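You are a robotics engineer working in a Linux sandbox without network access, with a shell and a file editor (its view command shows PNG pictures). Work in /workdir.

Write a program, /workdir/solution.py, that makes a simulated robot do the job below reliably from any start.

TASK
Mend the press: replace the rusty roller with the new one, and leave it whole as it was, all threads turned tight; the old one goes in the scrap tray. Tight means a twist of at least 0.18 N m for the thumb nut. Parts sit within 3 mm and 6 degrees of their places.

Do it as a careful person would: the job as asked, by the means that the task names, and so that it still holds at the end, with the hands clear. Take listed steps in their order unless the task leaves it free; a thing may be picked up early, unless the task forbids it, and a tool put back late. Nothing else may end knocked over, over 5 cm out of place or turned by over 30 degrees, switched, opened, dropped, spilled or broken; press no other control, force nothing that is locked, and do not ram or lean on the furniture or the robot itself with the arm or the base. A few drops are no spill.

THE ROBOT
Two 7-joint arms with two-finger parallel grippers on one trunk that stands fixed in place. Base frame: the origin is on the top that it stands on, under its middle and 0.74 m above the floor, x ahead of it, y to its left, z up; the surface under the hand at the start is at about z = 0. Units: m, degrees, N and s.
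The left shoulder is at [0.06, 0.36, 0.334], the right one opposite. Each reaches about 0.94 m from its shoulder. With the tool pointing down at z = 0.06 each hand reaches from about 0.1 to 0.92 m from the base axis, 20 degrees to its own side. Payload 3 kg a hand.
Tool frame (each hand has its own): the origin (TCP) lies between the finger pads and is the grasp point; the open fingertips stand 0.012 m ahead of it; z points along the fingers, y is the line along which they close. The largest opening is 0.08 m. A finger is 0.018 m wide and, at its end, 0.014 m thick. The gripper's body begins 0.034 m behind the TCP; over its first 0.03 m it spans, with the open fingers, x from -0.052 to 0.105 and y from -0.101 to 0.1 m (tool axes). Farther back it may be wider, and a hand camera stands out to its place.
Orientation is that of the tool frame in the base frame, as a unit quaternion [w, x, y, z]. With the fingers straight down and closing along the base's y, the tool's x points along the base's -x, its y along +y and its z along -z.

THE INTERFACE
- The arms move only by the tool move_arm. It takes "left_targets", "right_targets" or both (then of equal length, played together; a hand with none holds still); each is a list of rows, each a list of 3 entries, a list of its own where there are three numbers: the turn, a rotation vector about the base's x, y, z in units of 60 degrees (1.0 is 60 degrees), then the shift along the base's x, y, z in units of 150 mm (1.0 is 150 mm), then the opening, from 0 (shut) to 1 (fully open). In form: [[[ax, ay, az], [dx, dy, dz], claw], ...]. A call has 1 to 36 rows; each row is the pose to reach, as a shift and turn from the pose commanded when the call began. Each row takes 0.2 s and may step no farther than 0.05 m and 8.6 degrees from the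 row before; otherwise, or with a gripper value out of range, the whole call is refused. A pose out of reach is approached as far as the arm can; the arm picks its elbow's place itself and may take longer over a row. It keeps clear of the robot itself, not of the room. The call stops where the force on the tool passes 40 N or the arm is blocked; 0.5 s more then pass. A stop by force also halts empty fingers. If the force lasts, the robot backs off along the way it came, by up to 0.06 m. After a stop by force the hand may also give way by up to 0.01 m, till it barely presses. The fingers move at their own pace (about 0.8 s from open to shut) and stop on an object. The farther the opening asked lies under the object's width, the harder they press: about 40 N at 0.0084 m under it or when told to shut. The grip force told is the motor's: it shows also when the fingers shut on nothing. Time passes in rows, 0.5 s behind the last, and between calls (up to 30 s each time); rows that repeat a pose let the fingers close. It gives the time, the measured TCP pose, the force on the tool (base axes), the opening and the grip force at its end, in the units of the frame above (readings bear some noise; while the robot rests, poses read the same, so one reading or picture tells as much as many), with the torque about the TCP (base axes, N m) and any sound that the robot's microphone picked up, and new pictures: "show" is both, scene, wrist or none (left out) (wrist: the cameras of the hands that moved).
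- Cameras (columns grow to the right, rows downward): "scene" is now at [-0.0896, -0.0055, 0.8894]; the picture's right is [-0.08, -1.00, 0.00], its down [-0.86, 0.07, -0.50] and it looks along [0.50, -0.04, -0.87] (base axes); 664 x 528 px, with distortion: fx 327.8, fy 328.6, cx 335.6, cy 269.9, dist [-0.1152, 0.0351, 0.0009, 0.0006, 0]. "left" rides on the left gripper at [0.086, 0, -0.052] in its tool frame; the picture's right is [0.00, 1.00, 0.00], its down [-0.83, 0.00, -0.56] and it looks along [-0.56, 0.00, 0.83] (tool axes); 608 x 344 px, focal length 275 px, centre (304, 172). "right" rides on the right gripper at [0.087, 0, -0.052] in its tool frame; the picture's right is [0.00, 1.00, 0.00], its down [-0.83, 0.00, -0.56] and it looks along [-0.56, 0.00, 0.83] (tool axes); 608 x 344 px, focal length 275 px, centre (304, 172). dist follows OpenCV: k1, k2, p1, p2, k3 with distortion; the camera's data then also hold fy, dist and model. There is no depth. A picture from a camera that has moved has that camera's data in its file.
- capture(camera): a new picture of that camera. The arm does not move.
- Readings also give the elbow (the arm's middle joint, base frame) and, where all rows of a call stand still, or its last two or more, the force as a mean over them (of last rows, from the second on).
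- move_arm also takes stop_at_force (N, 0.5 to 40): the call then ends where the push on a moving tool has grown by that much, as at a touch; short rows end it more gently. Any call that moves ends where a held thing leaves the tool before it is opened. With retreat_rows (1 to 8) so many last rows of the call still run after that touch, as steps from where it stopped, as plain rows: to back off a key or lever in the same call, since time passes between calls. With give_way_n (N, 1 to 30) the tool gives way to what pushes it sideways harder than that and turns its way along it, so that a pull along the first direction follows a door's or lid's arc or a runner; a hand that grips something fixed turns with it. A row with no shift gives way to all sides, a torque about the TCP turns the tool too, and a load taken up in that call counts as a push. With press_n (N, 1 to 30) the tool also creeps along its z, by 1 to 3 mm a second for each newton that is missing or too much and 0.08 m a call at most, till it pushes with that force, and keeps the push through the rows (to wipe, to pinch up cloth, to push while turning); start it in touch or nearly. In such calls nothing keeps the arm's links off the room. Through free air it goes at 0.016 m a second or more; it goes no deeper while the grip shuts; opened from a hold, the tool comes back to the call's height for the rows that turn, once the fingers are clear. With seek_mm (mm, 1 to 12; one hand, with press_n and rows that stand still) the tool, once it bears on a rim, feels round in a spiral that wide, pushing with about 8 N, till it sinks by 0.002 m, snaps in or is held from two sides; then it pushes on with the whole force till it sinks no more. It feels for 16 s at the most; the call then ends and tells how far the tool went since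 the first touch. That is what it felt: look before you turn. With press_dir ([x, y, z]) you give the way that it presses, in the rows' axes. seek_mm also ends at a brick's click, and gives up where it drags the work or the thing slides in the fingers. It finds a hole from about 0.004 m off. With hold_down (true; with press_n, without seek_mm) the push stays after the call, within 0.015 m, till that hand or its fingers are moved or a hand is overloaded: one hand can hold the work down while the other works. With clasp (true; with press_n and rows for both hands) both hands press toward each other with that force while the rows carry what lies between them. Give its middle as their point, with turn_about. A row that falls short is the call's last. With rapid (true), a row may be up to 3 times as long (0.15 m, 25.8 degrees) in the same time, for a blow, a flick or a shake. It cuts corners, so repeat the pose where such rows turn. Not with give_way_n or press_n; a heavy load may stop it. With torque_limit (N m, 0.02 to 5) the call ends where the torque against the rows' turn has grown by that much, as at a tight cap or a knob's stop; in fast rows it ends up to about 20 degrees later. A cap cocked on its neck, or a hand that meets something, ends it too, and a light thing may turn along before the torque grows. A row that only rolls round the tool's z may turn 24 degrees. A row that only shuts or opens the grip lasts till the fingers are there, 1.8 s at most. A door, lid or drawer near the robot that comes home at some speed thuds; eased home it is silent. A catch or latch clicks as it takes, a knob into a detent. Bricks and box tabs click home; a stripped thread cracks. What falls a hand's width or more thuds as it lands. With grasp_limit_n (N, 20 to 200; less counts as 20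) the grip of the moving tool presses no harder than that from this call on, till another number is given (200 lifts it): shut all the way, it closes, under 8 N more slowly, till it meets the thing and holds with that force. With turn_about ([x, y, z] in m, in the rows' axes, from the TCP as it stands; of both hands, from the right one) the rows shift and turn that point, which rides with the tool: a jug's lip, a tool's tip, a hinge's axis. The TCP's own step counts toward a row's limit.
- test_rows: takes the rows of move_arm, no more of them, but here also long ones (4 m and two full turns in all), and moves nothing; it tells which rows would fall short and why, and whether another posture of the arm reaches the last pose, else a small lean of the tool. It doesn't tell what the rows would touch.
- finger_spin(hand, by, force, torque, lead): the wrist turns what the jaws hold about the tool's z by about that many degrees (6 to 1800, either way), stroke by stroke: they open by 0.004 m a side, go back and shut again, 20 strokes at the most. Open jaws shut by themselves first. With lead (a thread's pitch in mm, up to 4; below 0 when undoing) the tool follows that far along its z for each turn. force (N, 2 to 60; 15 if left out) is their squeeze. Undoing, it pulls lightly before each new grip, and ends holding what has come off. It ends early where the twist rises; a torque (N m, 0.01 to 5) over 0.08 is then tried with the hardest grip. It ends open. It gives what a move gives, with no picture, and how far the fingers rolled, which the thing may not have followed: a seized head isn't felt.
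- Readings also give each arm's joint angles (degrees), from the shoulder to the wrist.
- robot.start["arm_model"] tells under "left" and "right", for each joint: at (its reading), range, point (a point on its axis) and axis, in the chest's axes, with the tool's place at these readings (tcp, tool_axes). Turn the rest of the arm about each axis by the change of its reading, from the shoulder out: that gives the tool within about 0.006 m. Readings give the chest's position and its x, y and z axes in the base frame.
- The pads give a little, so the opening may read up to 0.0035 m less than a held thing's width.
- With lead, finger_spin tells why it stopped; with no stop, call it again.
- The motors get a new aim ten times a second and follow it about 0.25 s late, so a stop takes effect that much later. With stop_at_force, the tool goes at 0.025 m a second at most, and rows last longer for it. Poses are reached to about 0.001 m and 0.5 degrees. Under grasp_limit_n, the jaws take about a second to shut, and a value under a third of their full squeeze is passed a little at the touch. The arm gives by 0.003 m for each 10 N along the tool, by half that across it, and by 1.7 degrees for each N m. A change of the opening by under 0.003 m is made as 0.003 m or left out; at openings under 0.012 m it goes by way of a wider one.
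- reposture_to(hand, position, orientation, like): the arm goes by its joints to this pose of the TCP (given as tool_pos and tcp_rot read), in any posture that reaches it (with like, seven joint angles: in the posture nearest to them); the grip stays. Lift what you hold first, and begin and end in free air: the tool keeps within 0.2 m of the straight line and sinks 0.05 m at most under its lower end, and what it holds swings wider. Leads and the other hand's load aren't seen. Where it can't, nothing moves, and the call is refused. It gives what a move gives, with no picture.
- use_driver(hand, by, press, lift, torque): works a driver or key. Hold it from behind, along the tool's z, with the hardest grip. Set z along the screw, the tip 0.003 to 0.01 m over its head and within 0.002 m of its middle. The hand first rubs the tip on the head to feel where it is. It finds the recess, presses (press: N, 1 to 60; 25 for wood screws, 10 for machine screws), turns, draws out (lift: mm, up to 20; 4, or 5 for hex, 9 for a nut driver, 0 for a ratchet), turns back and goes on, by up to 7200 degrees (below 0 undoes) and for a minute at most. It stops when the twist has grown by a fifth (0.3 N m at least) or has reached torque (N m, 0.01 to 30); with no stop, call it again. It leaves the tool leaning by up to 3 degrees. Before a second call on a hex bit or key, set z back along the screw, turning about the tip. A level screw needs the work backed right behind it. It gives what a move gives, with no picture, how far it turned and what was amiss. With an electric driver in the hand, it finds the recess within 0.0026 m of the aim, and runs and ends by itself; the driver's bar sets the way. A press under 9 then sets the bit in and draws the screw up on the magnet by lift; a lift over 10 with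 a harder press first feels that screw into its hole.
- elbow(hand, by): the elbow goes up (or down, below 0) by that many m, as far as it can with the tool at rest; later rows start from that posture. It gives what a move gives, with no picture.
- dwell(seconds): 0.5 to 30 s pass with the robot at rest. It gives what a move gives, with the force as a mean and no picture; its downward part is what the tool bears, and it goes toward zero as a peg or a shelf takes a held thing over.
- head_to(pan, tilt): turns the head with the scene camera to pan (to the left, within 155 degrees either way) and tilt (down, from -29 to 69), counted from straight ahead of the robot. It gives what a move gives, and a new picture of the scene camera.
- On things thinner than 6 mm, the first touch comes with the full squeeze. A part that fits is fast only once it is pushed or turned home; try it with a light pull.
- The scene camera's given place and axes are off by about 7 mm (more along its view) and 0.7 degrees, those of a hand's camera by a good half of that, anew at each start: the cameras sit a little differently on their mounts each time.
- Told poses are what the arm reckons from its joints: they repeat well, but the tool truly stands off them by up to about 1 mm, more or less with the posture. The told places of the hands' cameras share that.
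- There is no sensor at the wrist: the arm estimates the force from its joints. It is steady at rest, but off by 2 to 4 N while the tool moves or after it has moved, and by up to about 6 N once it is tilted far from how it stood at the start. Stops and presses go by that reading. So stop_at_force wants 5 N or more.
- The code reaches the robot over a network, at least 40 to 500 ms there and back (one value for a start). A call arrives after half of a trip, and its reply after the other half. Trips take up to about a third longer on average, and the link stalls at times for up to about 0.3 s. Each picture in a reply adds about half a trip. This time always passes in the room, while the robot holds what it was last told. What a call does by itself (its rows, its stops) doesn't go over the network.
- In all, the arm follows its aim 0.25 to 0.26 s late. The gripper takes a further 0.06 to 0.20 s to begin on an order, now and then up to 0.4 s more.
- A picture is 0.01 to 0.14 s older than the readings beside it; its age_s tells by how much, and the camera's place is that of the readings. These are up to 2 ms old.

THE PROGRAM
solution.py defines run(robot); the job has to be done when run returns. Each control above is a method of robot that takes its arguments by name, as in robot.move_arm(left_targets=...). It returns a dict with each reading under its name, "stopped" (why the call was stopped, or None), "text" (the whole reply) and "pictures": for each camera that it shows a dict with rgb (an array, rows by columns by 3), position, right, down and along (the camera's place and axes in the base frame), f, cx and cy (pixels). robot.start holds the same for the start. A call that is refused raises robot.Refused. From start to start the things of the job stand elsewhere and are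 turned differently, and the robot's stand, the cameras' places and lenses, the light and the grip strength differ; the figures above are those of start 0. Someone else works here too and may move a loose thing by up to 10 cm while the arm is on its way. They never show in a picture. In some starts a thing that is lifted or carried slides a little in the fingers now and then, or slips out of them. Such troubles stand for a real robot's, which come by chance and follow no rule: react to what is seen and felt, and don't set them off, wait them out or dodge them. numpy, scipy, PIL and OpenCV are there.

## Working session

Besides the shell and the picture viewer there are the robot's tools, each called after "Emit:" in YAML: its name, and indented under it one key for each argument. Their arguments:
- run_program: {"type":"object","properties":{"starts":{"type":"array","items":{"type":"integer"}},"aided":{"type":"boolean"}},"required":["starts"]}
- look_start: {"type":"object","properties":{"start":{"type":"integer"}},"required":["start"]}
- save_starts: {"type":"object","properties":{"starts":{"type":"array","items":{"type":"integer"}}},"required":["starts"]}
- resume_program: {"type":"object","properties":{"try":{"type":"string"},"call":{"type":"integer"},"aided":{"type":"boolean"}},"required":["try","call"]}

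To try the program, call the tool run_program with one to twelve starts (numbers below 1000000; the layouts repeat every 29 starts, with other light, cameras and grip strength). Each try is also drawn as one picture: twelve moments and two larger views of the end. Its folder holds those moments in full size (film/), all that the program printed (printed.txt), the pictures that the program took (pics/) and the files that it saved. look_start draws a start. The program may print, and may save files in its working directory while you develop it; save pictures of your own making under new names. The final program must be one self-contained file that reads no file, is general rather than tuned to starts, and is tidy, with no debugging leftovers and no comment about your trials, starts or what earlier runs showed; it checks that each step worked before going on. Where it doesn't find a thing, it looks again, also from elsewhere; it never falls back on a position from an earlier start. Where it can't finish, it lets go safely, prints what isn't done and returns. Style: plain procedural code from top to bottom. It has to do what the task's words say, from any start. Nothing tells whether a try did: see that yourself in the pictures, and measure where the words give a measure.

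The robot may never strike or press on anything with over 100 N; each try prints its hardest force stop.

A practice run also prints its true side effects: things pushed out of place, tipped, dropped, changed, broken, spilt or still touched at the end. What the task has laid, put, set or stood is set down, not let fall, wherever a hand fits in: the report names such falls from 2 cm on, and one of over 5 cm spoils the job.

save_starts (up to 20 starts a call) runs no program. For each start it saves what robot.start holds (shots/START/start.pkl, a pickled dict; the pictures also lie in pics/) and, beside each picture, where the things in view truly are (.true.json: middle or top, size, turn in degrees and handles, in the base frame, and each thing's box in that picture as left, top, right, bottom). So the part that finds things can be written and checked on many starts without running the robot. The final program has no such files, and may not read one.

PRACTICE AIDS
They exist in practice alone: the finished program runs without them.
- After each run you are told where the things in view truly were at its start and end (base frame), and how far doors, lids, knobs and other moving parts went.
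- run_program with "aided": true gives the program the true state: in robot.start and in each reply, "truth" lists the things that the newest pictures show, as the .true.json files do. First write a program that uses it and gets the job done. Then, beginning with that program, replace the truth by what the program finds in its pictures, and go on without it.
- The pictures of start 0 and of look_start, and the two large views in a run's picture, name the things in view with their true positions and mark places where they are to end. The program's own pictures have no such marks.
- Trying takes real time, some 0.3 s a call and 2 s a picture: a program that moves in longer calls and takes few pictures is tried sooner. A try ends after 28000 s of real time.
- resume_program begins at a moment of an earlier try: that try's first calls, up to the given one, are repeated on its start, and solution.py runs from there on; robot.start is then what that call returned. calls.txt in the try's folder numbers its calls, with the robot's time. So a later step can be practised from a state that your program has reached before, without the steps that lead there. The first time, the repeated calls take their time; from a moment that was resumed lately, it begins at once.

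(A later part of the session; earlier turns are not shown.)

Emit:
run_program:
  starts: [55,56,57,58,59,60,61,62,63,64,65,66]
  aided: true

```text
start 55: the program ran to its end; ended at 2423 s after 1116 calls; force stops 0; side effects: none; picture: runs/026_start55/film.png
truly, at the start (base frame, m): new roller middle [0.305, -0.19, 0.025], turned -90.0 degrees; top cover middle [0.355, 0.05, 0.156], turned -90.0 degrees; press scrap top [0.44, 0.28, 0.013], turned -90.0 degrees; leaflet middle [0.618, 0.32, 0.133], turned -90.0 degrees; scrap tray middle [0.44, 0.28, 0.023], turned -90.0 degrees
truly, at the end (base frame, m): new roller middle [0.305, -0.19, 0.025], turned -90.0 degrees; bearing block middle [0.355, 0.11, 0.12], turned -90.0 degrees; top plate middle [0.355, 0.05, 0.145], turned -90.0 degrees; top cover middle [0.272, 0.229, 0.034], turned -90.0 degrees; thumb nut middle [0.375, 0.11, 0.147], turned -90.0 degrees; thumb nut middle [0.735, -0.351, 0.013], turned -24.0 degrees; rusty roller middle [0.354, 0.05, 0.102], turned -90.0 degrees; press scrap top [0.44, 0.28, 0.013], turned -90.0 degrees; paint middle [0.32, -0.555, 0.025], turned -90.0 degrees; dabber middle [0.245, -0.505, 0.034], turned 90.0 degrees; woodblock middle [0.325, -0.45, 0.012], turned -85.0 degrees; tray middle [0.48, -0.5, 0.013], turned -90.0 degrees
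truly, parts that move: press crank turns from 0 (shut) to 360 (open) degrees: -0 at the start, -0 to -0 on the way, -0 at the end
Trying again: the right thumb nut slipped out of the fingers.
Trying again: the right thumb nut is nowhere to be seen.
Trying again: the right thumb nut is nowhere to be seen.
Trying again: the right thumb nut is nowhere to be seen.
Trying again: the right thumb nut is nowhere to be seen.
Trying again: the right thumb nut is nowhere to be seen.
Trying again: the right thumb nut is nowhere to be seen.
Stopping: the right thumb nut cannot be dealt with. Not done: take off the right thumb nut; take off the left thumb nut; take off the top plate; take off the right bearing block; take off the left bearing block; put the rusty roller in the scrap tray; put on the new roller; put on the left bearing block; put on the right bearing block; put on the top plate; put on the left thumb nut; put on the right thumb nut; put on the cover; see that the rusty roller lies in the scrap tray.

start 56: the program ran to its end; ended at 1823 s after 605 calls; force stops 0; side effects: none; picture: runs/026_start56/film.png
truly, at the start (base frame, m): new roller middle [0.255, -0.24, 0.025], turned -90.0 degrees; top cover middle [0.305, 0.0, 0.156], turned -90.0 degrees; press scrap top [0.39, 0.23, 0.013], turned -90.0 degrees; leaflet middle [0.568, 0.27, 0.133], turned -90.0 degrees; scrap tray middle [0.39, 0.23, 0.023], turned -90.0 degrees
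truly, at the end (base frame, m): new roller middle [0.305, 0.0, 0.102], turned -90.0 degrees; bearing block middle [0.305, 0.06, 0.12], turned -90.0 degrees; bearing block middle [0.305, -0.06, 0.12], turned -89.0 degrees; top plate middle [0.305, 0.0, 0.144], turned -90.0 degrees; top cover middle [0.305, 0.0, 0.156], turned -89.0 degrees; rusty roller middle [0.39, 0.231, 0.029], turned -90.0 degrees; press scrap top [0.39, 0.23, 0.013], turned -90.0 degrees; paint middle [0.27, -0.605, 0.025], turned -90.0 degrees; woodblock middle [0.275, -0.5, 0.012], turned -85.0 degrees; tray middle [0.43, -0.55, 0.013], turned -90.0 degrees
truly, parts that move: press crank turns from 0 (shut) to 360 (open) degrees: -0 at the start, -0 to -0 on the way, 0 at the end
Trying again: the left thumb nut slipped out of the fingers.
Trying again: the top plate slipped out of the fingers.
Trying again: the left bearing block slipped out of the fingers.
Trying again: the left bearing block slipped out of the fingers.
Trying again: the left bearing block has to be set down and taken afresh.
The press is mended.

start 57: the program ran to its end; ended at 2386 s after 796 calls; force stops 0; side effects: none; picture: runs/026_start57/film.png
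truly, at the start (base frame, m): new roller middle [0.305, -0.29, 0.025], turned -90.0 degrees; top cover middle [0.355, -0.05, 0.156], turned -90.0 degrees; press scrap top [0.44, 0.18, 0.013], turned -90.0 degrees; leaflet middle [0.618, 0.22, 0.133], turned -90.0 degrees; scrap tray middle [0.44, 0.18, 0.023], turned -90.0 degrees; tray middle [0.48, -0.6, 0.013], turned -90.0 degrees; woodblock middle [0.325, -0.55, 0.012], turned -85.0 degrees
truly, at the end (base frame, m): top plate middle [0.356, -0.049, 0.144], turned -91.0 degrees; top cover middle [0.357, -0.049, 0.156], turned -90.0 degrees; thumb nut middle [0.376, 0.011, 0.147], turned 98.0 degrees; rusty roller middle [0.44, 0.181, 0.029], turned -89.0 degrees; press scrap top [0.44, 0.18, 0.013], turned -90.0 degrees; paint middle [0.32, -0.655, 0.025], turned -90.0 degrees; dabber middle [0.245, -0.605, 0.034], turned 90.0 degrees; woodblock middle [0.325, -0.55, 0.012], turned -85.0 degrees; tray middle [0.48, -0.6, 0.013], turned -90.0 degrees
truly, parts that move: press crank turns from 0 (shut) to 360 (open) degrees: -0 at the start, -0 to -0 on the way, -0 at the end
Trying again: the right bearing block slipped out of the fingers.
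Trying again: the left bearing block slipped out of the fingers.
Trying again: the top plate slipped out of the fingers.
Trying again: the left thumb nut slipped out of the fingers.
Trying again: the fingers met something on their way to the left thumb nut.
Trying again: the left thumb nut has to be set down and taken afresh.
Trying again: the left thumb nut has to be set down and taken afresh.
Trying again: the left thumb nut has to be set down and taken afresh.
Trying again: the cover slipped out of the fingers.
The press is mended.

start 58: the program ran to its end; ended at 1881 s after 563 calls; force stops 0; side effects: none; picture: runs/026_start58/film.png
truly, at the start (base frame, m): new roller middle [0.305, -0.24, 0.025], turned -90.0 degrees; top cover middle [0.355, 0.0, 0.156], turned -90.0 degrees; press scrap top [0.44, 0.23, 0.013], turned -90.0 degrees; leaflet middle [0.618, 0.27, 0.133], turned -90.0 degrees; scrap tray middle [0.44, 0.23, 0.023], turned -90.0 degrees; press crank middle [0.355, -0.012, 0.062], turned to -0.0 degrees (shut 0.0, open 360.0); die press frame middle [0.355, 0.0, 0.081], turned -90.0 degrees
truly, at the end (base frame, m): new roller middle [0.355, -0.001, 0.102], turned -90.0 degrees; bearing block middle [0.354, -0.06, 0.12], turned -90.0 degrees; top plate middle [0.355, -0.001, 0.144], turned -90.0 degrees; top cover middle [0.354, 0.0, 0.156], turned -90.0 degrees; thumb nut middle [0.375, 0.059, 0.147], turned 21.0 degrees; rusty roller middle [0.44, 0.231, 0.029], turned -90.0 degrees; press scrap top [0.44, 0.23, 0.013], turned -90.0 degrees; paint middle [0.32, -0.605, 0.025], turned -90.0 degrees; dabber middle [0.245, -0.555, 0.034], turned 90.0 degrees; woodblock middle [0.325, -0.5, 0.012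], turned -85.0 degrees; tray middle [0.48, -0.55, 0.013], turned -90.0 degrees
truly, parts that move: press crank turns from 0 (shut) to 360 (open) degrees: -0 at the start, -0 to -0 on the way, -0 at the end
Trying again: the top plate slipped out of the fingers.
Trying again: the left bearing block slipped out of the fingers.
Trying again: the left bearing block slipped out of the fingers.
Trying again: the cover slipped out of the fingers.
The press is mended.

start 59: the program ran to its end; ended at 2141 s after 851 calls; force stops 5, the hardest at 52 N; side effects: none; picture: runs/026_start59/film.png
truly, at the start (base frame, m): new roller middle [0.255, -0.29, 0.025], turned -90.0 degrees; top cover middle [0.305, -0.05, 0.156], turned -90.0 degrees; press scrap top [0.39, 0.18, 0.013], turned -90.0 degrees; leaflet middle [0.568, 0.22, 0.133], turned -90.0 degrees; scrap tray middle [0.39, 0.18, 0.023], turned -90.0 degrees; press crank middle [0.305, -0.062, 0.062], turned to -0.0 degrees (shut 0.0, open 360.0); die press frame middle [0.305, -0.05, 0.081], turned -90.0 degrees
truly, at the end (base frame, m): new roller middle [0.305, -0.05, 0.102], turned -90.0 degrees; bearing block middle [0.6, -0.188, 0.01], turned 0.0 degrees; bearing block middle [0.384, -0.26, 0.02], turned -180.0 degrees; top plate middle [0.201, 0.084, 0.022], turned -90.0 degrees; top cover middle [0.28, 0.14, 0.034], turned -90.0 degrees; thumb nut middle [0.408, -0.204, 0.017], turned 164.0 degrees; thumb nut middle [0.344, -0.203, 0.017], turned 155.0 degrees; rusty roller middle [0.496, -0.23, 0.021], turned 0.0 degrees; press scrap top [0.388, 0.18, 0.013], turned -89.0 degrees; paint middle [0.27, -0.655, 0.025], turned -90.0 degrees; woodblock middle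 [0.275, -0.55, 0.012], turned -85.0 degrees; tray middle [0.43, -0.6, 0.013], turned -90.0 degrees; door lever middle [0.722, 0.761, 0.281], turned to -0.0 degrees (shut 0.0, open 40.0)
truly, parts that move: press crank turns from 0 (shut) to 360 (open) degrees: -0 at the start, -0 to -0 on the way, -0 at the end; door lever turns from 0 (shut) to 40 (open) degrees: -0 at the start, -0 to -0 on the way, -0 at the end
Trying again: the left bearing block slipped out of the fingers.
Trying again: the left bearing block slipped out of the fingers.
Trying again: the left bearing block has to be set down and taken afresh.
Trying again: the left bearing block is nowhere to be seen.
Trying again: the left bearing block is nowhere to be seen.
Trying again: the fingers met something on their way to the left bearing block.
Trying again: the left bearing block is nowhere to be seen.
Trying again: the left bearing block is nowhere to be seen.
Trying again: the left bearing block has to be set down and taken afresh.
Trying again: the hand met something: stopped in row 5 (right hand): the force on the tool passed its limit at 40 N (the readings are from after the stop); the commanded pose is now the measured one.
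Trying again: the hand met something: stopped in row 3 (right hand): the force on the tool passed its limit at 49 N (the readings are from after the stop); the commanded pose is now the measured one.
Stopping: the left bearing block cannot be dealt with. Not done: put on the left bearing block; put on the right bearing block; put on the top plate; put on the left thumb nut; put on the right thumb nut; put on the cover; see that the rusty roller lies in the scrap tray.

start 60: the program ran to its end; ended at 1853 s after 631 calls; force stops 0; side effects: none; picture: runs/026_start60/film.png
truly, at the start (base frame, m): new roller middle [0.305, -0.29, 0.025], turned -90.0 degrees; top cover middle [0.355, -0.05, 0.156], turned -90.0 degrees; press scrap top [0.44, 0.18, 0.013], turned -90.0 degrees; leaflet middle [0.618, 0.22, 0.133], turned -90.0 degrees; press crank middle [0.355, -0.062, 0.062], turned to -0.0 degrees (shut 0.0, open 360.0); scrap tray middle [0.44, 0.18, 0.023], turned -90.0 degrees; die press frame middle [0.355, -0.05, 0.081], turned -90.0 degrees
truly, at the end (base frame, m): top plate middle [0.355, -0.05, 0.144], turned -90.0 degrees; top cover middle [0.355, -0.05, 0.156], turned -90.0 degrees; thumb nut middle [0.374, 0.01, 0.147], turned -180.0 degrees; rusty roller middle [0.439, 0.18, 0.029], turned -89.0 degrees; press scrap top [0.441, 0.181, 0.013], turned -90.0 degrees; paint middle [0.32, -0.655, 0.025], turned -90.0 degrees; dabber middle [0.245, -0.605, 0.034], turned 90.0 degrees; woodblock middle [0.325, -0.55, 0.012], turned -85.0 degrees; tray middle [0.48, -0.6, 0.013], turned -90.0 degrees
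truly, parts that move: press crank turns from 0 (shut) to 360 (open) degrees: -0 at the start, -0 to -0 on the way, -0 at the end
Trying again: the left thumb nut slipped out of the fingers.
Trying again: the top plate slipped out of the fingers.
Trying again: the left thumb nut has to be set down and taken afresh.
Trying again: the left thumb nut slipped out of the fingers.
Trying again: the left thumb nut has to be set down and taken afresh.
The press is mended.

start 61: the program ran to its end; ended at 1107 s after 479 calls; force stops 0; side effects: none; picture: runs/026_start61/film.png
truly, at the start (base frame, m): new roller middle [0.305, -0.19, 0.025], turned -90.0 degrees; top cover middle [0.355, 0.05, 0.156], turned -90.0 degrees; press scrap top [0.44, 0.28, 0.013], turned -90.0 degrees; leaflet middle [0.618, 0.32, 0.133], turned -90.0 degrees; press crank middle [0.355, 0.038, 0.062], turned to -0.0 degrees (shut 0.0, open 360.0); die press frame middle [0.355, 0.05, 0.081], turned -90.0 degrees; project board middle [0.355, 0.05, 0.008], turned -90.0 degrees; scrap tray middle [0.44, 0.28, 0.023], turned -90.0 degrees
truly, at the end (base frame, m): new roller middle [0.305, -0.19, 0.025], turned -90.0 degrees; top plate middle [0.355, 0.05, 0.145], turned -90.0 degrees; top cover middle [0.272, 0.229, 0.034], turned -90.0 degrees; thumb nut middle [0.375, 0.11, 0.147], turned -90.0 degrees; thumb nut middle [0.658, -0.132, 0.008], turned 72.0 degrees; rusty roller middle [0.354, 0.05, 0.102], turned -90.0 degrees; press scrap top [0.44, 0.28, 0.013], turned -90.0 degrees; paint middle [0.32, -0.555, 0.025], turned -90.0 degrees; dabber middle [0.245, -0.505, 0.034], turned 90.0 degrees; woodblock middle [0.325, -0.45, 0.012], turned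 -85.0 degrees; tray middle [0.48, -0.5, 0.013], turned -90.0 degrees
truly, parts that move: press crank turns from 0 (shut) to 360 (open) degrees: -0 at the start, -0.9 to -0 on the way, -0.9 at the end
Trying again: the right thumb nut slipped out of the fingers.
Trying again: the arm fell short.
Trying again: the right thumb nut is nowhere to be seen.
Trying again: the right thumb nut is nowhere to be seen.
Trying again: the right thumb nut is nowhere to be seen.
Trying again: the right thumb nut is nowhere to be seen.
Trying again: the right thumb nut is nowhere to be seen.
Trying again: the right thumb nut is nowhere to be seen.
Stopping: the right thumb nut cannot be dealt with. Not done: take off the right thumb nut; take off the left thumb nut; take off the top plate; take off the right bearing block; take off the left bearing block; put the rusty roller in the scrap tray; put on the new roller; put on the left bearing block; put on the right bearing block; put on the top plate; put on the left thumb nut; put on the right thumb nut; put on the cover; see that the rusty roller lies in the scrap tray.

start 62: the program ran to its end; ended at 2440 s after 789 calls; force stops 0; side effects: none; picture: runs/026_start62/film.png
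truly, at the start (base frame, m): new roller middle [0.255, -0.24, 0.025], turned -90.0 degrees; top cover middle [0.305, 0.0, 0.156], turned -90.0 degrees; press scrap top [0.39, 0.23, 0.013], turned -90.0 degrees; leaflet middle [0.568, 0.27, 0.133], turned -90.0 degrees; scrap tray middle [0.39, 0.23, 0.023], turned -90.0 degrees; press crank middle [0.305, -0.012, 0.062], turned to -0.0 degrees (shut 0.0, open 360.0)
truly, at the end (base frame, m): top cover middle [0.305, 0.0, 0.156], turned -90.0 degrees; thumb nut middle [0.325, 0.06, 0.147], turned -40.0 degrees; rusty roller middle [0.388, 0.231, 0.029], turned 91.0 degrees; press scrap top [0.391, 0.231, 0.013], turned -89.0 degrees; paint middle [0.27, -0.605, 0.025], turned -90.0 degrees; woodblock middle [0.275, -0.5, 0.012], turned -85.0 degrees; tray middle [0.43, -0.55, 0.013], turned -90.0 degrees
truly, parts that move: press crank turns from 0 (shut) to 360 (open) degrees: -0 at the start, -0 to -0 on the way, -0 at the end
Trying again: the top plate slipped out of the fingers.
Trying again: the rusty roller slipped out of the fingers.
Trying again: the fingers met something on their way to the rusty roller.
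Trying again: the left thumb nut slipped out of the fingers.
Trying again: the left thumb nut has to be set down and taken afresh.
Trying again: the left thumb nut has to be set down and taken afresh.
Trying again: the arm fell short.
Trying again: the left thumb nut slipped out of the fingers.
Trying again: the arm fell short.
Trying again: the cover slipped out of the fingers.
The press is mended.

start 63: the program ran to its end; ended at 1685 s after 592 calls; force stops 0; side effects: none; picture: runs/026_start63/film.png
truly, at the start (base frame, m): new roller middle [0.305, -0.24, 0.025], turned -90.0 degrees; top cover middle [0.355, 0.0, 0.156], turned -90.0 degrees; press scrap top [0.44, 0.23, 0.013], turned -90.0 degrees; leaflet middle [0.618, 0.27, 0.133], turned -90.0 degrees; scrap tray middle [0.44, 0.23, 0.023], turned -90.0 degrees; press crank middle [0.355, -0.012, 0.062], turned to -0.0 degrees (shut 0.0, open 360.0); die press frame middle [0.355, 0.0, 0.081], turned -90.0 degrees; project board middle [0.355, 0.0, 0.008], turned -90.0 degrees
truly, at the end (base frame, m): new roller middle [0.354, 0.0, 0.102], turned -90.0 degrees; top plate middle [0.355, 0.0, 0.144], turned -90.0 degrees; top cover middle [0.356, 0.0, 0.156], turned -90.0 degrees; rusty roller middle [0.44, 0.23, 0.029], turned -90.0 degrees; press scrap top [0.44, 0.23, 0.013], turned -90.0 degrees; paint middle [0.32, -0.605, 0.025], turned -90.0 degrees; dabber middle [0.245, -0.555, 0.034], turned 90.0 degrees; woodblock middle [0.325, -0.5, 0.012], turned -85.0 degrees; tray middle [0.48, -0.55, 0.013], turned -90.0 degrees
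truly, parts that move: press crank turns from 0 (shut) to 360 (open) degrees: -0 at the start, -0 to -0 on the way, 0 at the end
Trying again: the right bearing block slipped out of the fingers.
Trying again: the new roller slipped out of the fingers.
Trying again: the left bearing block slipped out of the fingers.
The press is mended.

start 64: the program ran to its end; ended at 1931 s after 721 calls; force stops 0; side effects: none; picture: runs/026_start64/film.png
truly, at the start (base frame, m): new roller middle [0.255, -0.29, 0.025], turned -90.0 degrees; top cover middle [0.305, -0.05, 0.156], turned -90.0 degrees; press scrap top [0.39, 0.18, 0.013], turned -90.0 degrees; leaflet middle [0.568, 0.22, 0.133], turned -90.0 degrees; press crank middle [0.305, -0.062, 0.062], turned to -0.0 degrees (shut 0.0, open 360.0); die press frame middle [0.305, -0.05, 0.081], turned -90.0 degrees; scrap tray middle [0.39, 0.18, 0.023], turned -90.0 degrees; tray middle [0.43, -0.6, 0.013], turned -90.0 degrees; project board middle [0.305, -0.05, 0.008], turned -90.0 degrees; woodblock middle [0.275, -0.55, 0.012], turned -85.0 degrees
truly, at the end (base frame, m): new roller middle [0.305, -0.05, 0.102], turned -90.0 degrees; bearing block middle [0.585, -0.311, 0.011], turned -102.0 degrees; bearing block middle [0.201, 0.156, 0.02], turned -180.0 degrees; top plate middle [0.425, -0.181, 0.022], turned -180.0 degrees; top cover middle [0.284, 0.156, 0.034], turned -93.0 degrees; thumb nut middle [0.523, -0.238, 0.008], turned -7.0 degrees; thumb nut middle [0.415, -0.268, 0.017], turned 51.0 degrees; rusty roller middle [0.39, 0.18, 0.029], turned -90.0 degrees; press scrap top [0.39, 0.18, 0.013], turned -90.0 degrees; paint middle [0.27, -0.655, 0.025],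 turned -90.0 degrees; woodblock middle [0.275, -0.55, 0.012], turned -85.0 degrees; tray middle [0.43, -0.6, 0.013], turned -90.0 degrees; door lever middle [0.722, 0.762, 0.281], turned to -0.0 degrees (shut 0.0, open 40.0)
truly, parts that move: press crank turns from 0 (shut) to 360 (open) degrees: -0 at the start, -0 to -0 on the way, 0 at the end; door lever turns from 0 (shut) to 40 (open) degrees: -0 at the start, -0 to -0 on the way, -0 at the end
Trying again: the cover slipped out of the fingers.
Trying again: the right thumb nut slipped out of the fingers.
Trying again: the left thumb nut slipped out of the fingers.
Trying again: the left bearing block slipped out of the fingers.
Trying again: the left bearing block has to be set down and taken afresh.
Trying again: the left bearing block is nowhere to be seen.
Trying again: the left bearing block is nowhere to be seen.
Trying again: the left bearing block is nowhere to be seen.
Trying again: the left bearing block is nowhere to be seen.
Trying again: the left bearing block is nowhere to be seen.
Trying again: the left bearing block is nowhere to be seen.
Stopping: the left bearing block cannot be dealt with. Not done: put on the left bearing block; put on the right bearing block; put on the top plate; put on the left thumb nut; put on the right thumb nut; put on the cover; see that the rusty roller lies in the scrap tray.

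start 65: the program ran to its end; ended at 1890 s after 660 calls; force stops 0; side effects: none; picture: runs/026_start65/film.png
truly, at the start (base frame, m): new roller middle [0.305, -0.29, 0.025], turned -90.0 degrees; top cover middle [0.355, -0.05, 0.156], turned -90.0 degrees; press scrap top [0.44, 0.18, 0.013], turned -90.0 degrees; leaflet middle [0.618, 0.22, 0.133], turned -90.0 degrees; scrap tray middle [0.44, 0.18, 0.023], turned -90.0 degrees
truly, at the end (base frame, m): new roller middle [0.355, -0.05, 0.102], turned -90.0 degrees; top plate middle [0.355, -0.05, 0.144], turned -90.0 degrees; top cover middle [0.355, -0.05, 0.156], turned -90.0 degrees; thumb nut middle [0.375, 0.01, 0.147], turned 35.0 degrees; rusty roller middle [0.441, 0.181, 0.029], turned -90.0 degrees; press scrap top [0.44, 0.18, 0.013], turned -90.0 degrees; paint middle [0.32, -0.655, 0.025], turned -90.0 degrees; dabber middle [0.245, -0.605, 0.034], turned 90.0 degrees; woodblock middle [0.325, -0.55, 0.012], turned -85.0 degrees; tray middle [0.48, -0.6, 0.013], turned -90.0 degrees
truly, parts that move: press crank turns from 0 (shut) to 360 (open) degrees: -0 at the start, -0 to -0 on the way, -0 at the end
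Trying again: the new roller slipped out of the fingers.
Trying again: the new roller has to be set down and taken afresh.
Trying again: the left bearing block slipped out of the fingers.
Trying again: the top plate slipped out of the fingers.
Trying again: the cover slipped out of the fingers.
The press is mended.

start 66: the program ran to its end; ended at 2366 s after 1240 calls; force stops 0; side effects: none; picture: runs/026_start66/film.png
truly, at the start (base frame, m): new roller middle [0.305, -0.19, 0.025], turned -90.0 degrees; top cover middle [0.355, 0.05, 0.156], turned -90.0 degrees; press scrap top [0.44, 0.28, 0.013], turned -90.0 degrees; leaflet middle [0.618, 0.32, 0.133], turned -90.0 degrees; scrap tray middle [0.44, 0.28, 0.023], turned -90.0 degrees
truly, at the end (base frame, m): new roller middle [0.305, -0.188, 0.025], turned -90.0 degrees; bearing block middle [0.248, 0.238, 0.02], turned 180.0 degrees; bearing block middle [0.248, -0.075, 0.02], turned -90.0 degrees; top plate middle [0.441, -0.203, 0.022], turned -90.0 degrees; top cover middle [0.651, -0.156, 0.025], turned -76.0 degrees; thumb nut middle [0.456, -0.099, 0.017], turned 135.0 degrees; thumb nut middle [0.393, -0.099, 0.017], turned 163.0 degrees; rusty roller middle [0.44, 0.28, 0.029], turned -90.0 degrees; press scrap top [0.44, 0.28, 0.013], turned -90.0 degrees; paint middle [0.32, -0.555, 0.025], turned -90.0 degrees; dabber middle [0.245, -0.505, 0.034], turned 90.0 degrees; woodblock middle [0.325, -0.45, 0.012], turned -85.0 degrees; tray middle [0.48, -0.5, 0.013], turned -90.0 degrees
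truly, parts that move: press crank turns from 0 (shut) to 360 (open) degrees: -0 at the start, -0 to -0 on the way, -0 at the end
Trying again: the cover slipped out of the fingers.
Trying again: the left thumb nut slipped out of the fingers.
Trying again: the new roller slipped out of the fingers.
Trying again: the hand cannot get at the new roller.
Trying again: the hand cannot get at the new roller.
Trying again: the fingers met something on their way to the new roller.
Trying again: the new roller is nowhere to be seen.
Trying again: the new roller is nowhere to be seen.
Trying again: the new roller is nowhere to be seen.
Trying again: the new roller is nowhere to be seen.
Trying again: the new roller is nowhere to be seen.
Stopping: the new roller cannot be dealt with. Not done: put on the new roller; put on the left bearing block; put on the right bearing block; put on the top plate; put on the left thumb nut; put on the right thumb nut; put on the cover; see that the rusty roller lies in the scrap tray.
```

```bash
cd /workdir; for s in 55 61; do echo "--- $s"; grep -v 'test:' runs/026_start$s/log.txt | awk '/injected/{f=1} f' | cut -c1-220 | head -42; done
```

```text
--- 55
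  328.2 #93   *** injected right thumb nut [0.3503, -0.0356, 0.1882]
  328.2 #93   !! move_arm injected: the held thing left the tool [] [23.1, -5.6, 25.3, 148.8, 5.9, 36.6, -128.1]
  332.3 #93   XX Setback the right thumb nut slipped out of the fingers
  332.3 #93   find right thumb nut
  342.5 #98     search right thumb nut 1 0.00 [348.8 -36.4 173.1|80.2 -6.2 -1.1] err(-26.5 -147.2 34.1) yaw-90 tilt0/6
  345.0 #100    reposture [3.4, -9.7, 41.7, 129.0, 10.2, 78.3, 6.2] [50.1, -8.7, 4.0, 124.3, 0.5, 64.2, -45.5] None
  351.6 #104    search right thumb nut 1 0.23 [317.6 35.8 93.8|-80.8 -1.0 -79.4] err(-49.6 -72.9 -51.8) yaw-90 tilt0/79
  376.5 #119    search right thumb nut 3 0.07 [311.4 53.9 23.7|94.1 -16.6 78.1] err(-55.8 -56.0 -121.8) yaw-90 tilt0/79
  376.5 #119    search right thumb nut 3 0.02 [310.7 53.6 27.3|176.4 -74.7 2.8] err(-56.6 -56.5 -117.6) yaw-90 tilt0/75
  376.5 #119    search right thumb nut 3 0.00 [310.5 52.3 27.7|171.5 -73.3 7.4] err(-56.8 -57.8 -117.0) yaw-90 tilt0/73
  387.0 #123    search right thumb nut 1 0.26 [414.7 108.7 30.1|172.5 -87.9 -171.4] T?
  410.8 #136    search right thumb nut 3 0.23 [368.0 100.3 167.9|-27.4 -60.8 -67.6] err(-6.0 -1.9 22.4) yaw-90 tilt0/79
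  410.8 #136    search right thumb nut 3 0.30 [360.9 105.9 153.9|4.3 7.7 -0.3] err(-13.0 -3.9 14.8) yaw-90 tilt0/8
  410.8 #136    search right thumb nut 3 0.50 [367.8 108.3 149.3|19.2 -0.9 0.9] err(-7.3 -1.9 10.3) yaw-90 tilt0/1
  420.9 #138    reposture [12.2, 13.4, 42.3, 111.1, -15.2, 56.2, -126.8] [46.9, -8.7, 7.0, 124.3, 1.2, 64.2, -46.1] None
  429.6 #142    search right thumb nut 1 0.34 [520.0 480.9 13.0|-75.3 -37.0 -54.8] err(150.7 375.2 -130.4) yaw-90 tilt0/63
  429.6 #143    reposture [58.3, 36.0, 6.9, 70.1, 1.4, 93.4, 15.2] [48.8, -8.6, 5.3, 124.2, 0.7, 64.3, -45.7] None
  438.0 #147    search right thumb nut 1 0.85 [481.1 188.3 10.1|-1.2 -1.6 1.1] err(105.9 78.2 -128.9) yaw-90 tilt0/2
  460.5 #160    search right thumb nut 3 0.00 [479.8 188.8 9.9|-1.7 -1.9 -2.2] err(104.6 79.1 -129.2) yaw-90 tilt0/3
  460.5 #160    search right thumb nut 3 0.00 [479.7 188.1 10.3|-1.1 -1.9 -3.9] err(104.5 78.7 -128.7) yaw-90 tilt0/4
  460.5 #160    search right thumb nut 3 0.00 [479.6 187.9 10.6|-1.9 -1.3 -5.5] err(104.4 78.7 -128.4) yaw-90 tilt0/6
  473.8 #164    search right thumb nut 1 0.19 [530.0 279.1 11.7|-80.1 -87.8 55.1] err(147.8 172.5 -135.1) yaw-90 tilt0/89
  484.9 #169    search right thumb nut 1 0.00 [350.4 -35.4 173.1|81.5 -0.5 -0.7] err(-384.7 315.5 168.1) yaw-24 tilt115/1
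  484.9 #170    reposture [1.1, -18.4, -7.9, 137.4, 2.7, 80.3, 14.1] [50.4, -8.6, 3.8, 124.2, 0.4, 64.2, -45.4] None
  488.1 #171    reposture [50.4, -8.6, 3.8, 124.2, 0.4, 64.2, -45.4] [50.4, -8.6, 3.7, 124.3, 0.5, 64.2, -45.3] None
  495.6 #175    search right thumb nut 1 0.10 [296.9 52.4 21.6|-161.7 -82.4 -6.6] err(-70.4 -56.0 -124.3) yaw-90 tilt0/82
  495.6 #175  -> [368.1 108.3 149.0|81.2 -1.6 -0.8] err(-7.0 -1.9 10.0) yaw-90 tilt0/2
  503.1 #179  there press True [354.9 49.0 8.8|-0.1 0.0 0.0] err(-0.1 -1.0 -0.2) yaw-90 tilt0/0 0.81 0.81 0.81 0.18
  503.1 #180  grip [0.0 -0.0 16.0|-0.0 0.0 180.0] 0.027 tool [367.8 107.9 165.0|0.2 -1.1 -178.6]
  514.9 #183  find right thumb nut
  525.1 #188    search right thumb nut 1 0.95 [403.7 150.6 21.6|-132.9 85.8 -149.6] err(36.3 42.9 -125.9) yaw-90 tilt0/94
  546.7 #202    search right thumb nut 3 0.00 [404.6 150.8 22.3|-125.3 85.8 -141.9] err(37.3 43.0 -125.2) yaw-90 tilt0/93
  546.7 #202    search right thumb nut 3 0.00 [404.7 151.2 22.8|-130.8 85.2 -147.5] err(37.4 43.5 -124.7) yaw-90 tilt0/94
  546.7 #202    search right thumb nut 3 0.00 [405.0 152.0 23.5|-134.4 84.6 -151.4] err(37.6 44.3 -124.2) yaw-90 tilt0/95
  563.8 #206    search right thumb nut 1 0.48 [367.4 165.7 24.1|35.2 19.4 50.5] err(-2.7 51.6 -118.1) yaw-90 tilt0/53
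  589.8 #220    search right thumb nut 3 0.00 [361.9 166.1 25.3|33.5 17.2 49.9] err(-8.4 51.9 -116.7) yaw-90 tilt0/52
  589.8 #220    search right thumb nut 3 0.00 [358.0 165.5 25.6|31.7 16.0 49.3] err(-12.6 51.1 -116.4) yaw-90 tilt0/51
  589.8 #220    search right thumb nut 3 0.00 [358.0 164.5 24.6|31.5 15.0 50.1] err(-12.6 50.0 -117.4) yaw-90 tilt0/52
  603.4 #224    search right thumb nut 1 0.00 [395.5 49.0 94.5|86.8 2.6 -92.1] T?
  611.0 #228    search right thumb nut 1 0.00 [372.9 110.7 141.6|-3.0 1.0 0.9] err(-2.0 0.6 2.6) yaw-90 tilt0/1
  617.8 #232    search right thumb nut 1 0.27 [73.8 268.8 12.1|-46.9 -84.6 -12.7] err(-305.2 165.7 -134.1) yaw-90 tilt0/85
  626.9 #277    reposture [40.1, -11.7, 33.5, 132.8, -7.4, 71.9, -40.2] [50.3, -8.5, 3.7, 124.1, 0.9, 64.6, -46.0] None
--- 61
  327.1 #93   *** injected right thumb nut [0.3814, -0.0845, 0.1885]
  327.1 #93   !! move_arm injected: the held thing left the tool [] [16.1, -7.7, 25.1, 150.9, 5.5, 36.4, -73.7]
  332.8 #93   XX Setback the right thumb nut slipped out of the fingers
  332.8 #93   find right thumb nut
  339.9 #97     search right thumb nut 1 0.66 [491.6 -132.0 7.6|28.4 -3.0 -1.6] err(-0.9 0.0 -1.5) yaw-76 tilt180/3
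  364.1 #111    search right thumb nut 3 0.85 [492.5 -132.4 24.3|-144.0 -0.2 177.1] err(0.2 -0.0 -0.7) yaw-76 tilt180/177
  364.1 #111    search right thumb nut 3 0.85 [492.5 -132.4 24.3|-144.3 -0.1 177.1] err(0.2 -0.0 -0.7) yaw-76 tilt180/177
  364.1 #111    search right thumb nut 3 0.85 [492.5 -132.4 24.3|-144.4 -0.3 177.1] err(0.2 -0.1 -0.7) yaw-76 tilt180/177
  364.1 #111  -> [492.5 -132.3 24.3|57.6 -0.7 -177.2] err(0.2 -0.0 -0.7) yaw-76 tilt180/177
  378.7 #115  there press True [355.3 49.5 9.1|0.1 0.0 0.0] err(0.3 -0.5 0.1) yaw-90 tilt0/0 0.80 0.80 0.80 0.05
  378.7 #116  grip [0.4 -2.3 -1.7|-79.0 -24.0 0.0] 0.026291042709204973 tool [490.3 -131.9 26.2|165.9 21.5 178.3]
  391.3 #119  there right thumb nut True [493.5 -132.3 24.3|87.5 -0.8 -177.2] err(1.1 -0.2 -0.7) yaw-76 tilt180/177 0.76 0.73 0.74 0.72
  397.5 #122  jaws 0.026 [491.7 -131.7 26.4|166.2 20.8 179.5] [-1.0, 0.7, 1.4] [-113.7, -34.2, 154.6, 142.4, 36.1, -6.3, 23.7]
  399.9 #124  hold [-0.8 -0.0 1.7|79.7 3.6 20.5] err(0.8 -0.1 -0.4) yaw-76 tilt180/180 0.62
  399.9 #125  parking [576.5 -132.2 18.0|-85.1 -9.5 -110.5]
  414.5 #129  !! move_arm None ['right hand out of reach, approached as far as the arm can: row 5 (row 5: joint 6 at its end (1 is at the shoulder); short by 0.01 m and 0.0 degrees)'] [-96.7, -49.8, 125.6, 142.9, -3.2, -
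  416.1 #129  XX Setback the arm fell short
  416.1 #130  !! move_arm stopped in row 5 (right hand): the held thing left the tool; the commanded pose is now the measured one [] [-85.7, -36.3, 111.6, 147.0, -8.7, -23.4, -128.4]
  416.1 #130  SOUND ['heard: thud']
  417.6 #130  XX Setback the right thumb nut slipped out of the fingers
  419.2 #132  reposture [-51.7, -27.3, 79.2, 149.0, -9.9, -6.4, -133.8] [51.1, -8.4, 3.0, 123.9, 0.5, 64.6, -45.1] None
  422.9 #132  find right thumb nut
  428.1 #136    search right thumb nut 1 0.97 [657.0 -133.3 1.5|-32.3 0.9 -2.4] err(-0.7 -1.1 1.5) yaw72 tilt0/3
  428.1 #137    reposture [35.6, 7.8, -8.4, 114.6, -19.8, 65.4, -62.5] [47.4, -8.6, 6.6, 124.2, 1.0, 64.3, -45.7] None
  436.2 #141    search right thumb nut 1 0.97 [657.8 -133.4 1.4|-28.3 -1.0 -3.1] err(-0.1 -1.0 1.4) yaw72 tilt0/3
  438.6 #143    reposture [32.7, 3.6, -5.1, 120.7, -24.1, 54.1, -87.3] [51.0, -8.6, 3.1, 124.2, 0.3, 64.3, -44.9] None
  447.5 #147    search right thumb nut 1 0.38 [297.5 112.7 34.8|-123.2 -87.0 -43.2] err(-69.7 4.6 -111.9) yaw-90 tilt0/88
  469.2 #161    search right thumb nut 3 0.02 [333.8 86.8 19.6|-130.5 -32.4 -20.5] err(-36.5 -22.0 -121.0) yaw-90 tilt0/38
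  469.2 #161    search right thumb nut 3 0.02 [333.8 88.4 18.8|-130.9 -31.9 -19.0] err(-36.6 -20.3 -121.8) yaw-90 tilt0/37
  469.2 #161    search right thumb nut 3 0.00 [333.5 88.8 19.5|-141.3 -29.2 -17.5] err(-37.0 -20.7 -120.8) yaw-90 tilt0/34
  480.8 #165    search right thumb nut 1 0.12 [540.0 496.9 11.9|53.4 1.0 -91.0] err(158.6 391.7 -135.2) yaw-90 tilt0/91
  487.4 #169    search right thumb nut 1 0.02 [89.8 296.8 18.4|-23.6 -52.8 82.0] err(-289.2 179.9 -127.9) yaw-90 tilt0/85
  499.2 #174    search right thumb nut 1 0.37 [339.6 162.1 9.0|-32.4 1.2 -2.1] err(-35.1 52.3 -130.0) yaw-90 tilt0/2
  522.9 #188    search right thumb nut 3 0.00 [334.0 163.4 6.4|-32.5 0.1 -2.7] err(-40.8 53.7 -132.7) yaw-90 tilt0/3
  522.9 #188    search right thumb nut 3 0.00 [329.6 163.3 5.9|-31.8 -2.5 0.5] err(-45.7 53.4 -133.1) yaw-90 tilt0/3
  522.9 #188    search right thumb nut 3 0.00 [328.8 165.7 4.4|-31.5 -4.9 0.2] err(-46.8 56.0 -134.7) yaw-90 tilt0/5
  541.0 #195    search right thumb nut 1 0.00 [576.1 -132.1 189.5|-84.8 -9.7 -110.8] T?
  541.0 #196    reposture [-18.8, -19.4, 17.1, 143.9, -12.6, 65.9, -51.3] [49.8, -8.4, 4.1, 124.0, 0.7, 64.6, -45.6] None
  544.7 #197    reposture [49.8, -8.4, 4.1, 124.0, 0.7, 64.6, -45.6] [49.8, -8.5, 4.1, 124.0, 0.8, 64.6, -45.7] None
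  551.0 #201    search right thumb nut 1 0.97 [657.0 -132.6 1.2|48.1 1.7 0.6] err(-0.8 -0.5 1.2) yaw72 tilt0/2
  551.0 #201    XX Setback the right thumb nut is nowhere to be seen
  553.5 #203  reposture [34.4, 7.8, -6.2, 113.2, -19.4, 67.1, -61.8] [51.0, -8.6, 3.2, 124.3, 0.4, 64.2, -45.4] None
```

```bash
cd /workdir; for s in 64; do echo "--- $s"; grep -v 'test:' runs/026_start$s/log.txt | awk '/injected left bearing/{f=1} f' | cut -c1-220 | head -48; done; echo; grep -v 'test:' runs/026_start66/log.txt | awk '/injected new roller/{f=1} f' | cut -c1-220 | head -60
```

```text
--- 64
 1138.8 #373  *** injected left bearing block [0.3056, 0.0111, 0.19]
 1138.8 #373  !! move_arm injected: the held thing left the tool [] [58.3, -4.0, -1.6, 147.3, -1.6, 36.3, -122.4]
 1141.8 #373  XX Setback the left bearing block slipped out of the fingers
 1141.8 #373  find left bearing block
 1152.7 #378    search left bearing block 1 0.72 [229.4 50.1 25.2|101.5 74.0 -177.1] err(-0.1 0.6 2.2) yaw3 tilt180/106
 1175.8 #392    search left bearing block 3 0.80 [231.0 39.4 30.3|93.8 1.5 -179.4] err(-0.1 0.2 -0.7) yaw3 tilt180/178
 1175.8 #392    search left bearing block 3 0.80 [231.2 39.4 30.3|93.8 1.2 -178.5] err(-0.0 0.1 -0.7) yaw3 tilt180/178
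 1175.8 #392    search left bearing block 3 0.80 [231.2 39.3 30.4|93.8 1.2 -178.7] err(-0.0 0.1 -0.6) yaw3 tilt180/178
 1175.8 #392  -> [231.3 39.4 30.3|-86.2 -1.2 178.2] err(-0.0 0.1 -0.7) yaw3 tilt180/178
 1192.7 #396  there press True [304.5 -50.3 9.2|-0.0 0.0 0.0] err(-0.5 -0.3 0.2) yaw-90 tilt0/0 0.76 0.76 0.10 0.09
 1192.7 #397  grip [-5.9 -0.0 -0.8|0.0 18.8 0.0] 0.020600000000002477 tool [230.9 45.2 30.9|-85.6 -20.0 178.1]
 1202.3 #400  there left bearing block True [231.3 39.3 30.3|-86.6 -1.2 178.2] err(-0.1 0.0 -0.7) yaw3 tilt180/178 0.78 0.78 0.64 0.78
 1209.0 #403  jaws 0.0199 [231.2 45.4 31.5|-86.1 -19.9 178.2] [1.2, -1.4, -0.1] [56.8, 25.9, 11.0, 133.3, -18.1, 41.5, -10.4]
 1212.2 #405  hold [2.9 0.2 4.6|0.2 -17.1 0.3] err(-1.2 1.9 -3.2) yaw3 tilt180/177 0.77
 1212.2 #405  XX Setback the left bearing block has to be set down and taken afresh
 1212.2 #406  parking [569.1 -295.5 26.1|-170.9 40.3 -149.8]
 1226.7 #411  hold [4.2 0.3 3.2|-0.1 -17.0 0.8] err(1.2 -0.3 -0.5) yaw-102 tilt128/131 0.77
 1232.9 #414  jaws 0.029 [571.7 -294.3 30.6|179.9 24.8 -155.5] [0.0, -1.4, 0.2] [15.4, 29.0, -6.0, 130.6, -88.1, 25.7, 99.5]
 1236.3 #416  find left bearing block
 1239.0 #418    reposture [17.3, -10.9, 0.1, 140.8, -46.6, 44.4, 55.5] [51.8, -28.4, 0.0, 142.9, -0.1, 65.4, -45.0] None
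 1242.3 #419    reposture [51.8, -28.4, 0.0, 142.9, -0.1, 65.4, -45.0] [51.7, -28.4, 0.0, 142.9, -0.1, 65.4, -44.9] None
 1251.3 #423    search left bearing block 1 0.88 [585.7 -311.3 20.1|-12.4 -0.6 178.2] err(0.8 -0.7 -1.9) yaw-102 tilt180/178
 1251.3 #424    reposture [23.0, -40.3, -0.9, 159.0, 3.8, 80.8, 12.0] [49.6, -28.1, 1.9, 142.6, 1.0, 65.7, -46.0] None
 1260.8 #428    search left bearing block 1 0.50 [368.4 103.0 22.5|89.6 3.5 52.9] err(176.1 -52.6 9.1) yaw-180 tilt0/53
 1290.5 #442    search left bearing block 3 0.36 [388.9 110.4 19.7|101.8 88.3 11.6] T?
 1290.5 #442    search left bearing block 3 0.41 [389.3 134.6 20.9|47.6 87.4 136.8] T?
 1290.5 #442    search left bearing block 3 0.38 [389.4 110.9 19.4|66.6 86.4 -23.7] T?
 1306.2 #446    search left bearing block 1 0.00 [569.1 -295.3 26.1|-170.9 40.3 -149.8] err(375.1 -455.8 -1.1) yaw-180 tilt0/131
 1315.3 #450    search left bearing block 1 0.59 [401.2 102.2 19.1|-119.2 -22.0 37.8] err(195.9 -47.7 7.2) yaw-180 tilt0/43
 1343.3 #464    search left bearing block 3 0.44 [388.8 111.7 18.6|-18.9 -85.2 -71.1] err(187.8 -33.3 -1.1) yaw-180 tilt0/88
 1343.3 #464    search left bearing block 3 0.45 [388.9 111.5 18.9|0.0 -84.9 -88.9] err(187.7 -33.5 -1.1) yaw-180 tilt0/90
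 1343.3 #464    search left bearing block 3 0.42 [387.9 134.6 20.0|-21.2 -87.7 117.6] err(188.1 -32.3 -0.2) yaw-180 tilt0/91
 1354.3 #466    reposture [-18.2, 21.4, 78.7, 116.8, -29.3, 58.8, -114.8] [50.8, -28.3, 0.8, 142.9, 0.5, 65.3, -45.6] None
 1365.1 #470    search left bearing block 1 0.73 [583.2 -312.2 23.1|70.5 5.6 179.5] err(-2.1 -2.3 1.1) yaw-102 tilt180/174
 1365.1 #471    reposture [8.6, -23.7, -25.1, 144.9, -22.2, 74.8, -26.7] [50.9, -28.2, 0.8, 142.7, 0.2, 65.6, -45.3] None
 1368.7 #472    reposture [50.9, -28.2, 0.8, 142.7, 0.2, 65.6, -45.3] [50.9, -28.2, 0.7, 142.7, 0.4, 65.5, -45.3] None
 1369.8 #473    reposture [50.9, -28.2, 0.7, 142.7, 0.4, 65.5, -45.3] [50.9, -28.2, 0.7, 142.7, 0.4, 65.5, -45.3] None
 1370.9 #473    XX Setback the left bearing block is nowhere to be seen
 1370.9 #474  reposture [50.9, -28.2, 0.7, 142.7, 0.4, 65.5, -45.3] [50.9, -28.2, 0.7, 142.7, 0.4, 65.5, -45.3] None
 1371.9 #474  find left bearing block
 1371.9 #475    reposture [50.9, -28.2, 0.7, 142.7, 0.4, 65.5, -45.3] [50.9, -28.2, 0.7, 142.7, 0.4, 65.5, -45.3] None
 1373.0 #476    reposture [50.9, -28.2, 0.7, 142.7, 0.4, 65.5, -45.3] [50.9, -28.2, 0.7, 142.7, 0.4, 65.5, -45.3] None
 1382.2 #480    search left bearing block 1 0.90 [571.2 -312.0 12.7|-91.5 -85.5 -81.6] err(-2.9 0.3 1.8) yaw-102 tilt180/89
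 1385.0 #482    reposture [23.1, -38.9, -1.4, 157.0, 3.5, 81.3, 12.0] [49.6, -28.2, 1.9, 142.7, 0.9, 65.4, -45.8] None
 1392.5 #486    search left bearing block 1 0.32 [384.3 107.5 7.6|-125.1 5.3 -0.3] err(182.7 -49.4 -1.5) yaw-180 tilt0/5
 1422.7 #500    search left bearing block 3 0.33 [389.9 110.5 19.8|-51.7 88.6 -143.9] err(188.5 -34.6 -0.5) yaw-180 tilt0/91
 1422.7 #500    search left bearing block 3 0.41 [389.5 133.2 19.6|-48.5 86.9 39.8] err(188.8 -33.8 0.1) yaw-180 tilt0/88
 1422.7 #500    search left bearing block 3 0.25 [387.6 106.9 20.7|-123.9 85.5 149.2] err(187.1 -38.1 -0.1) yaw-180 tilt0/94
```

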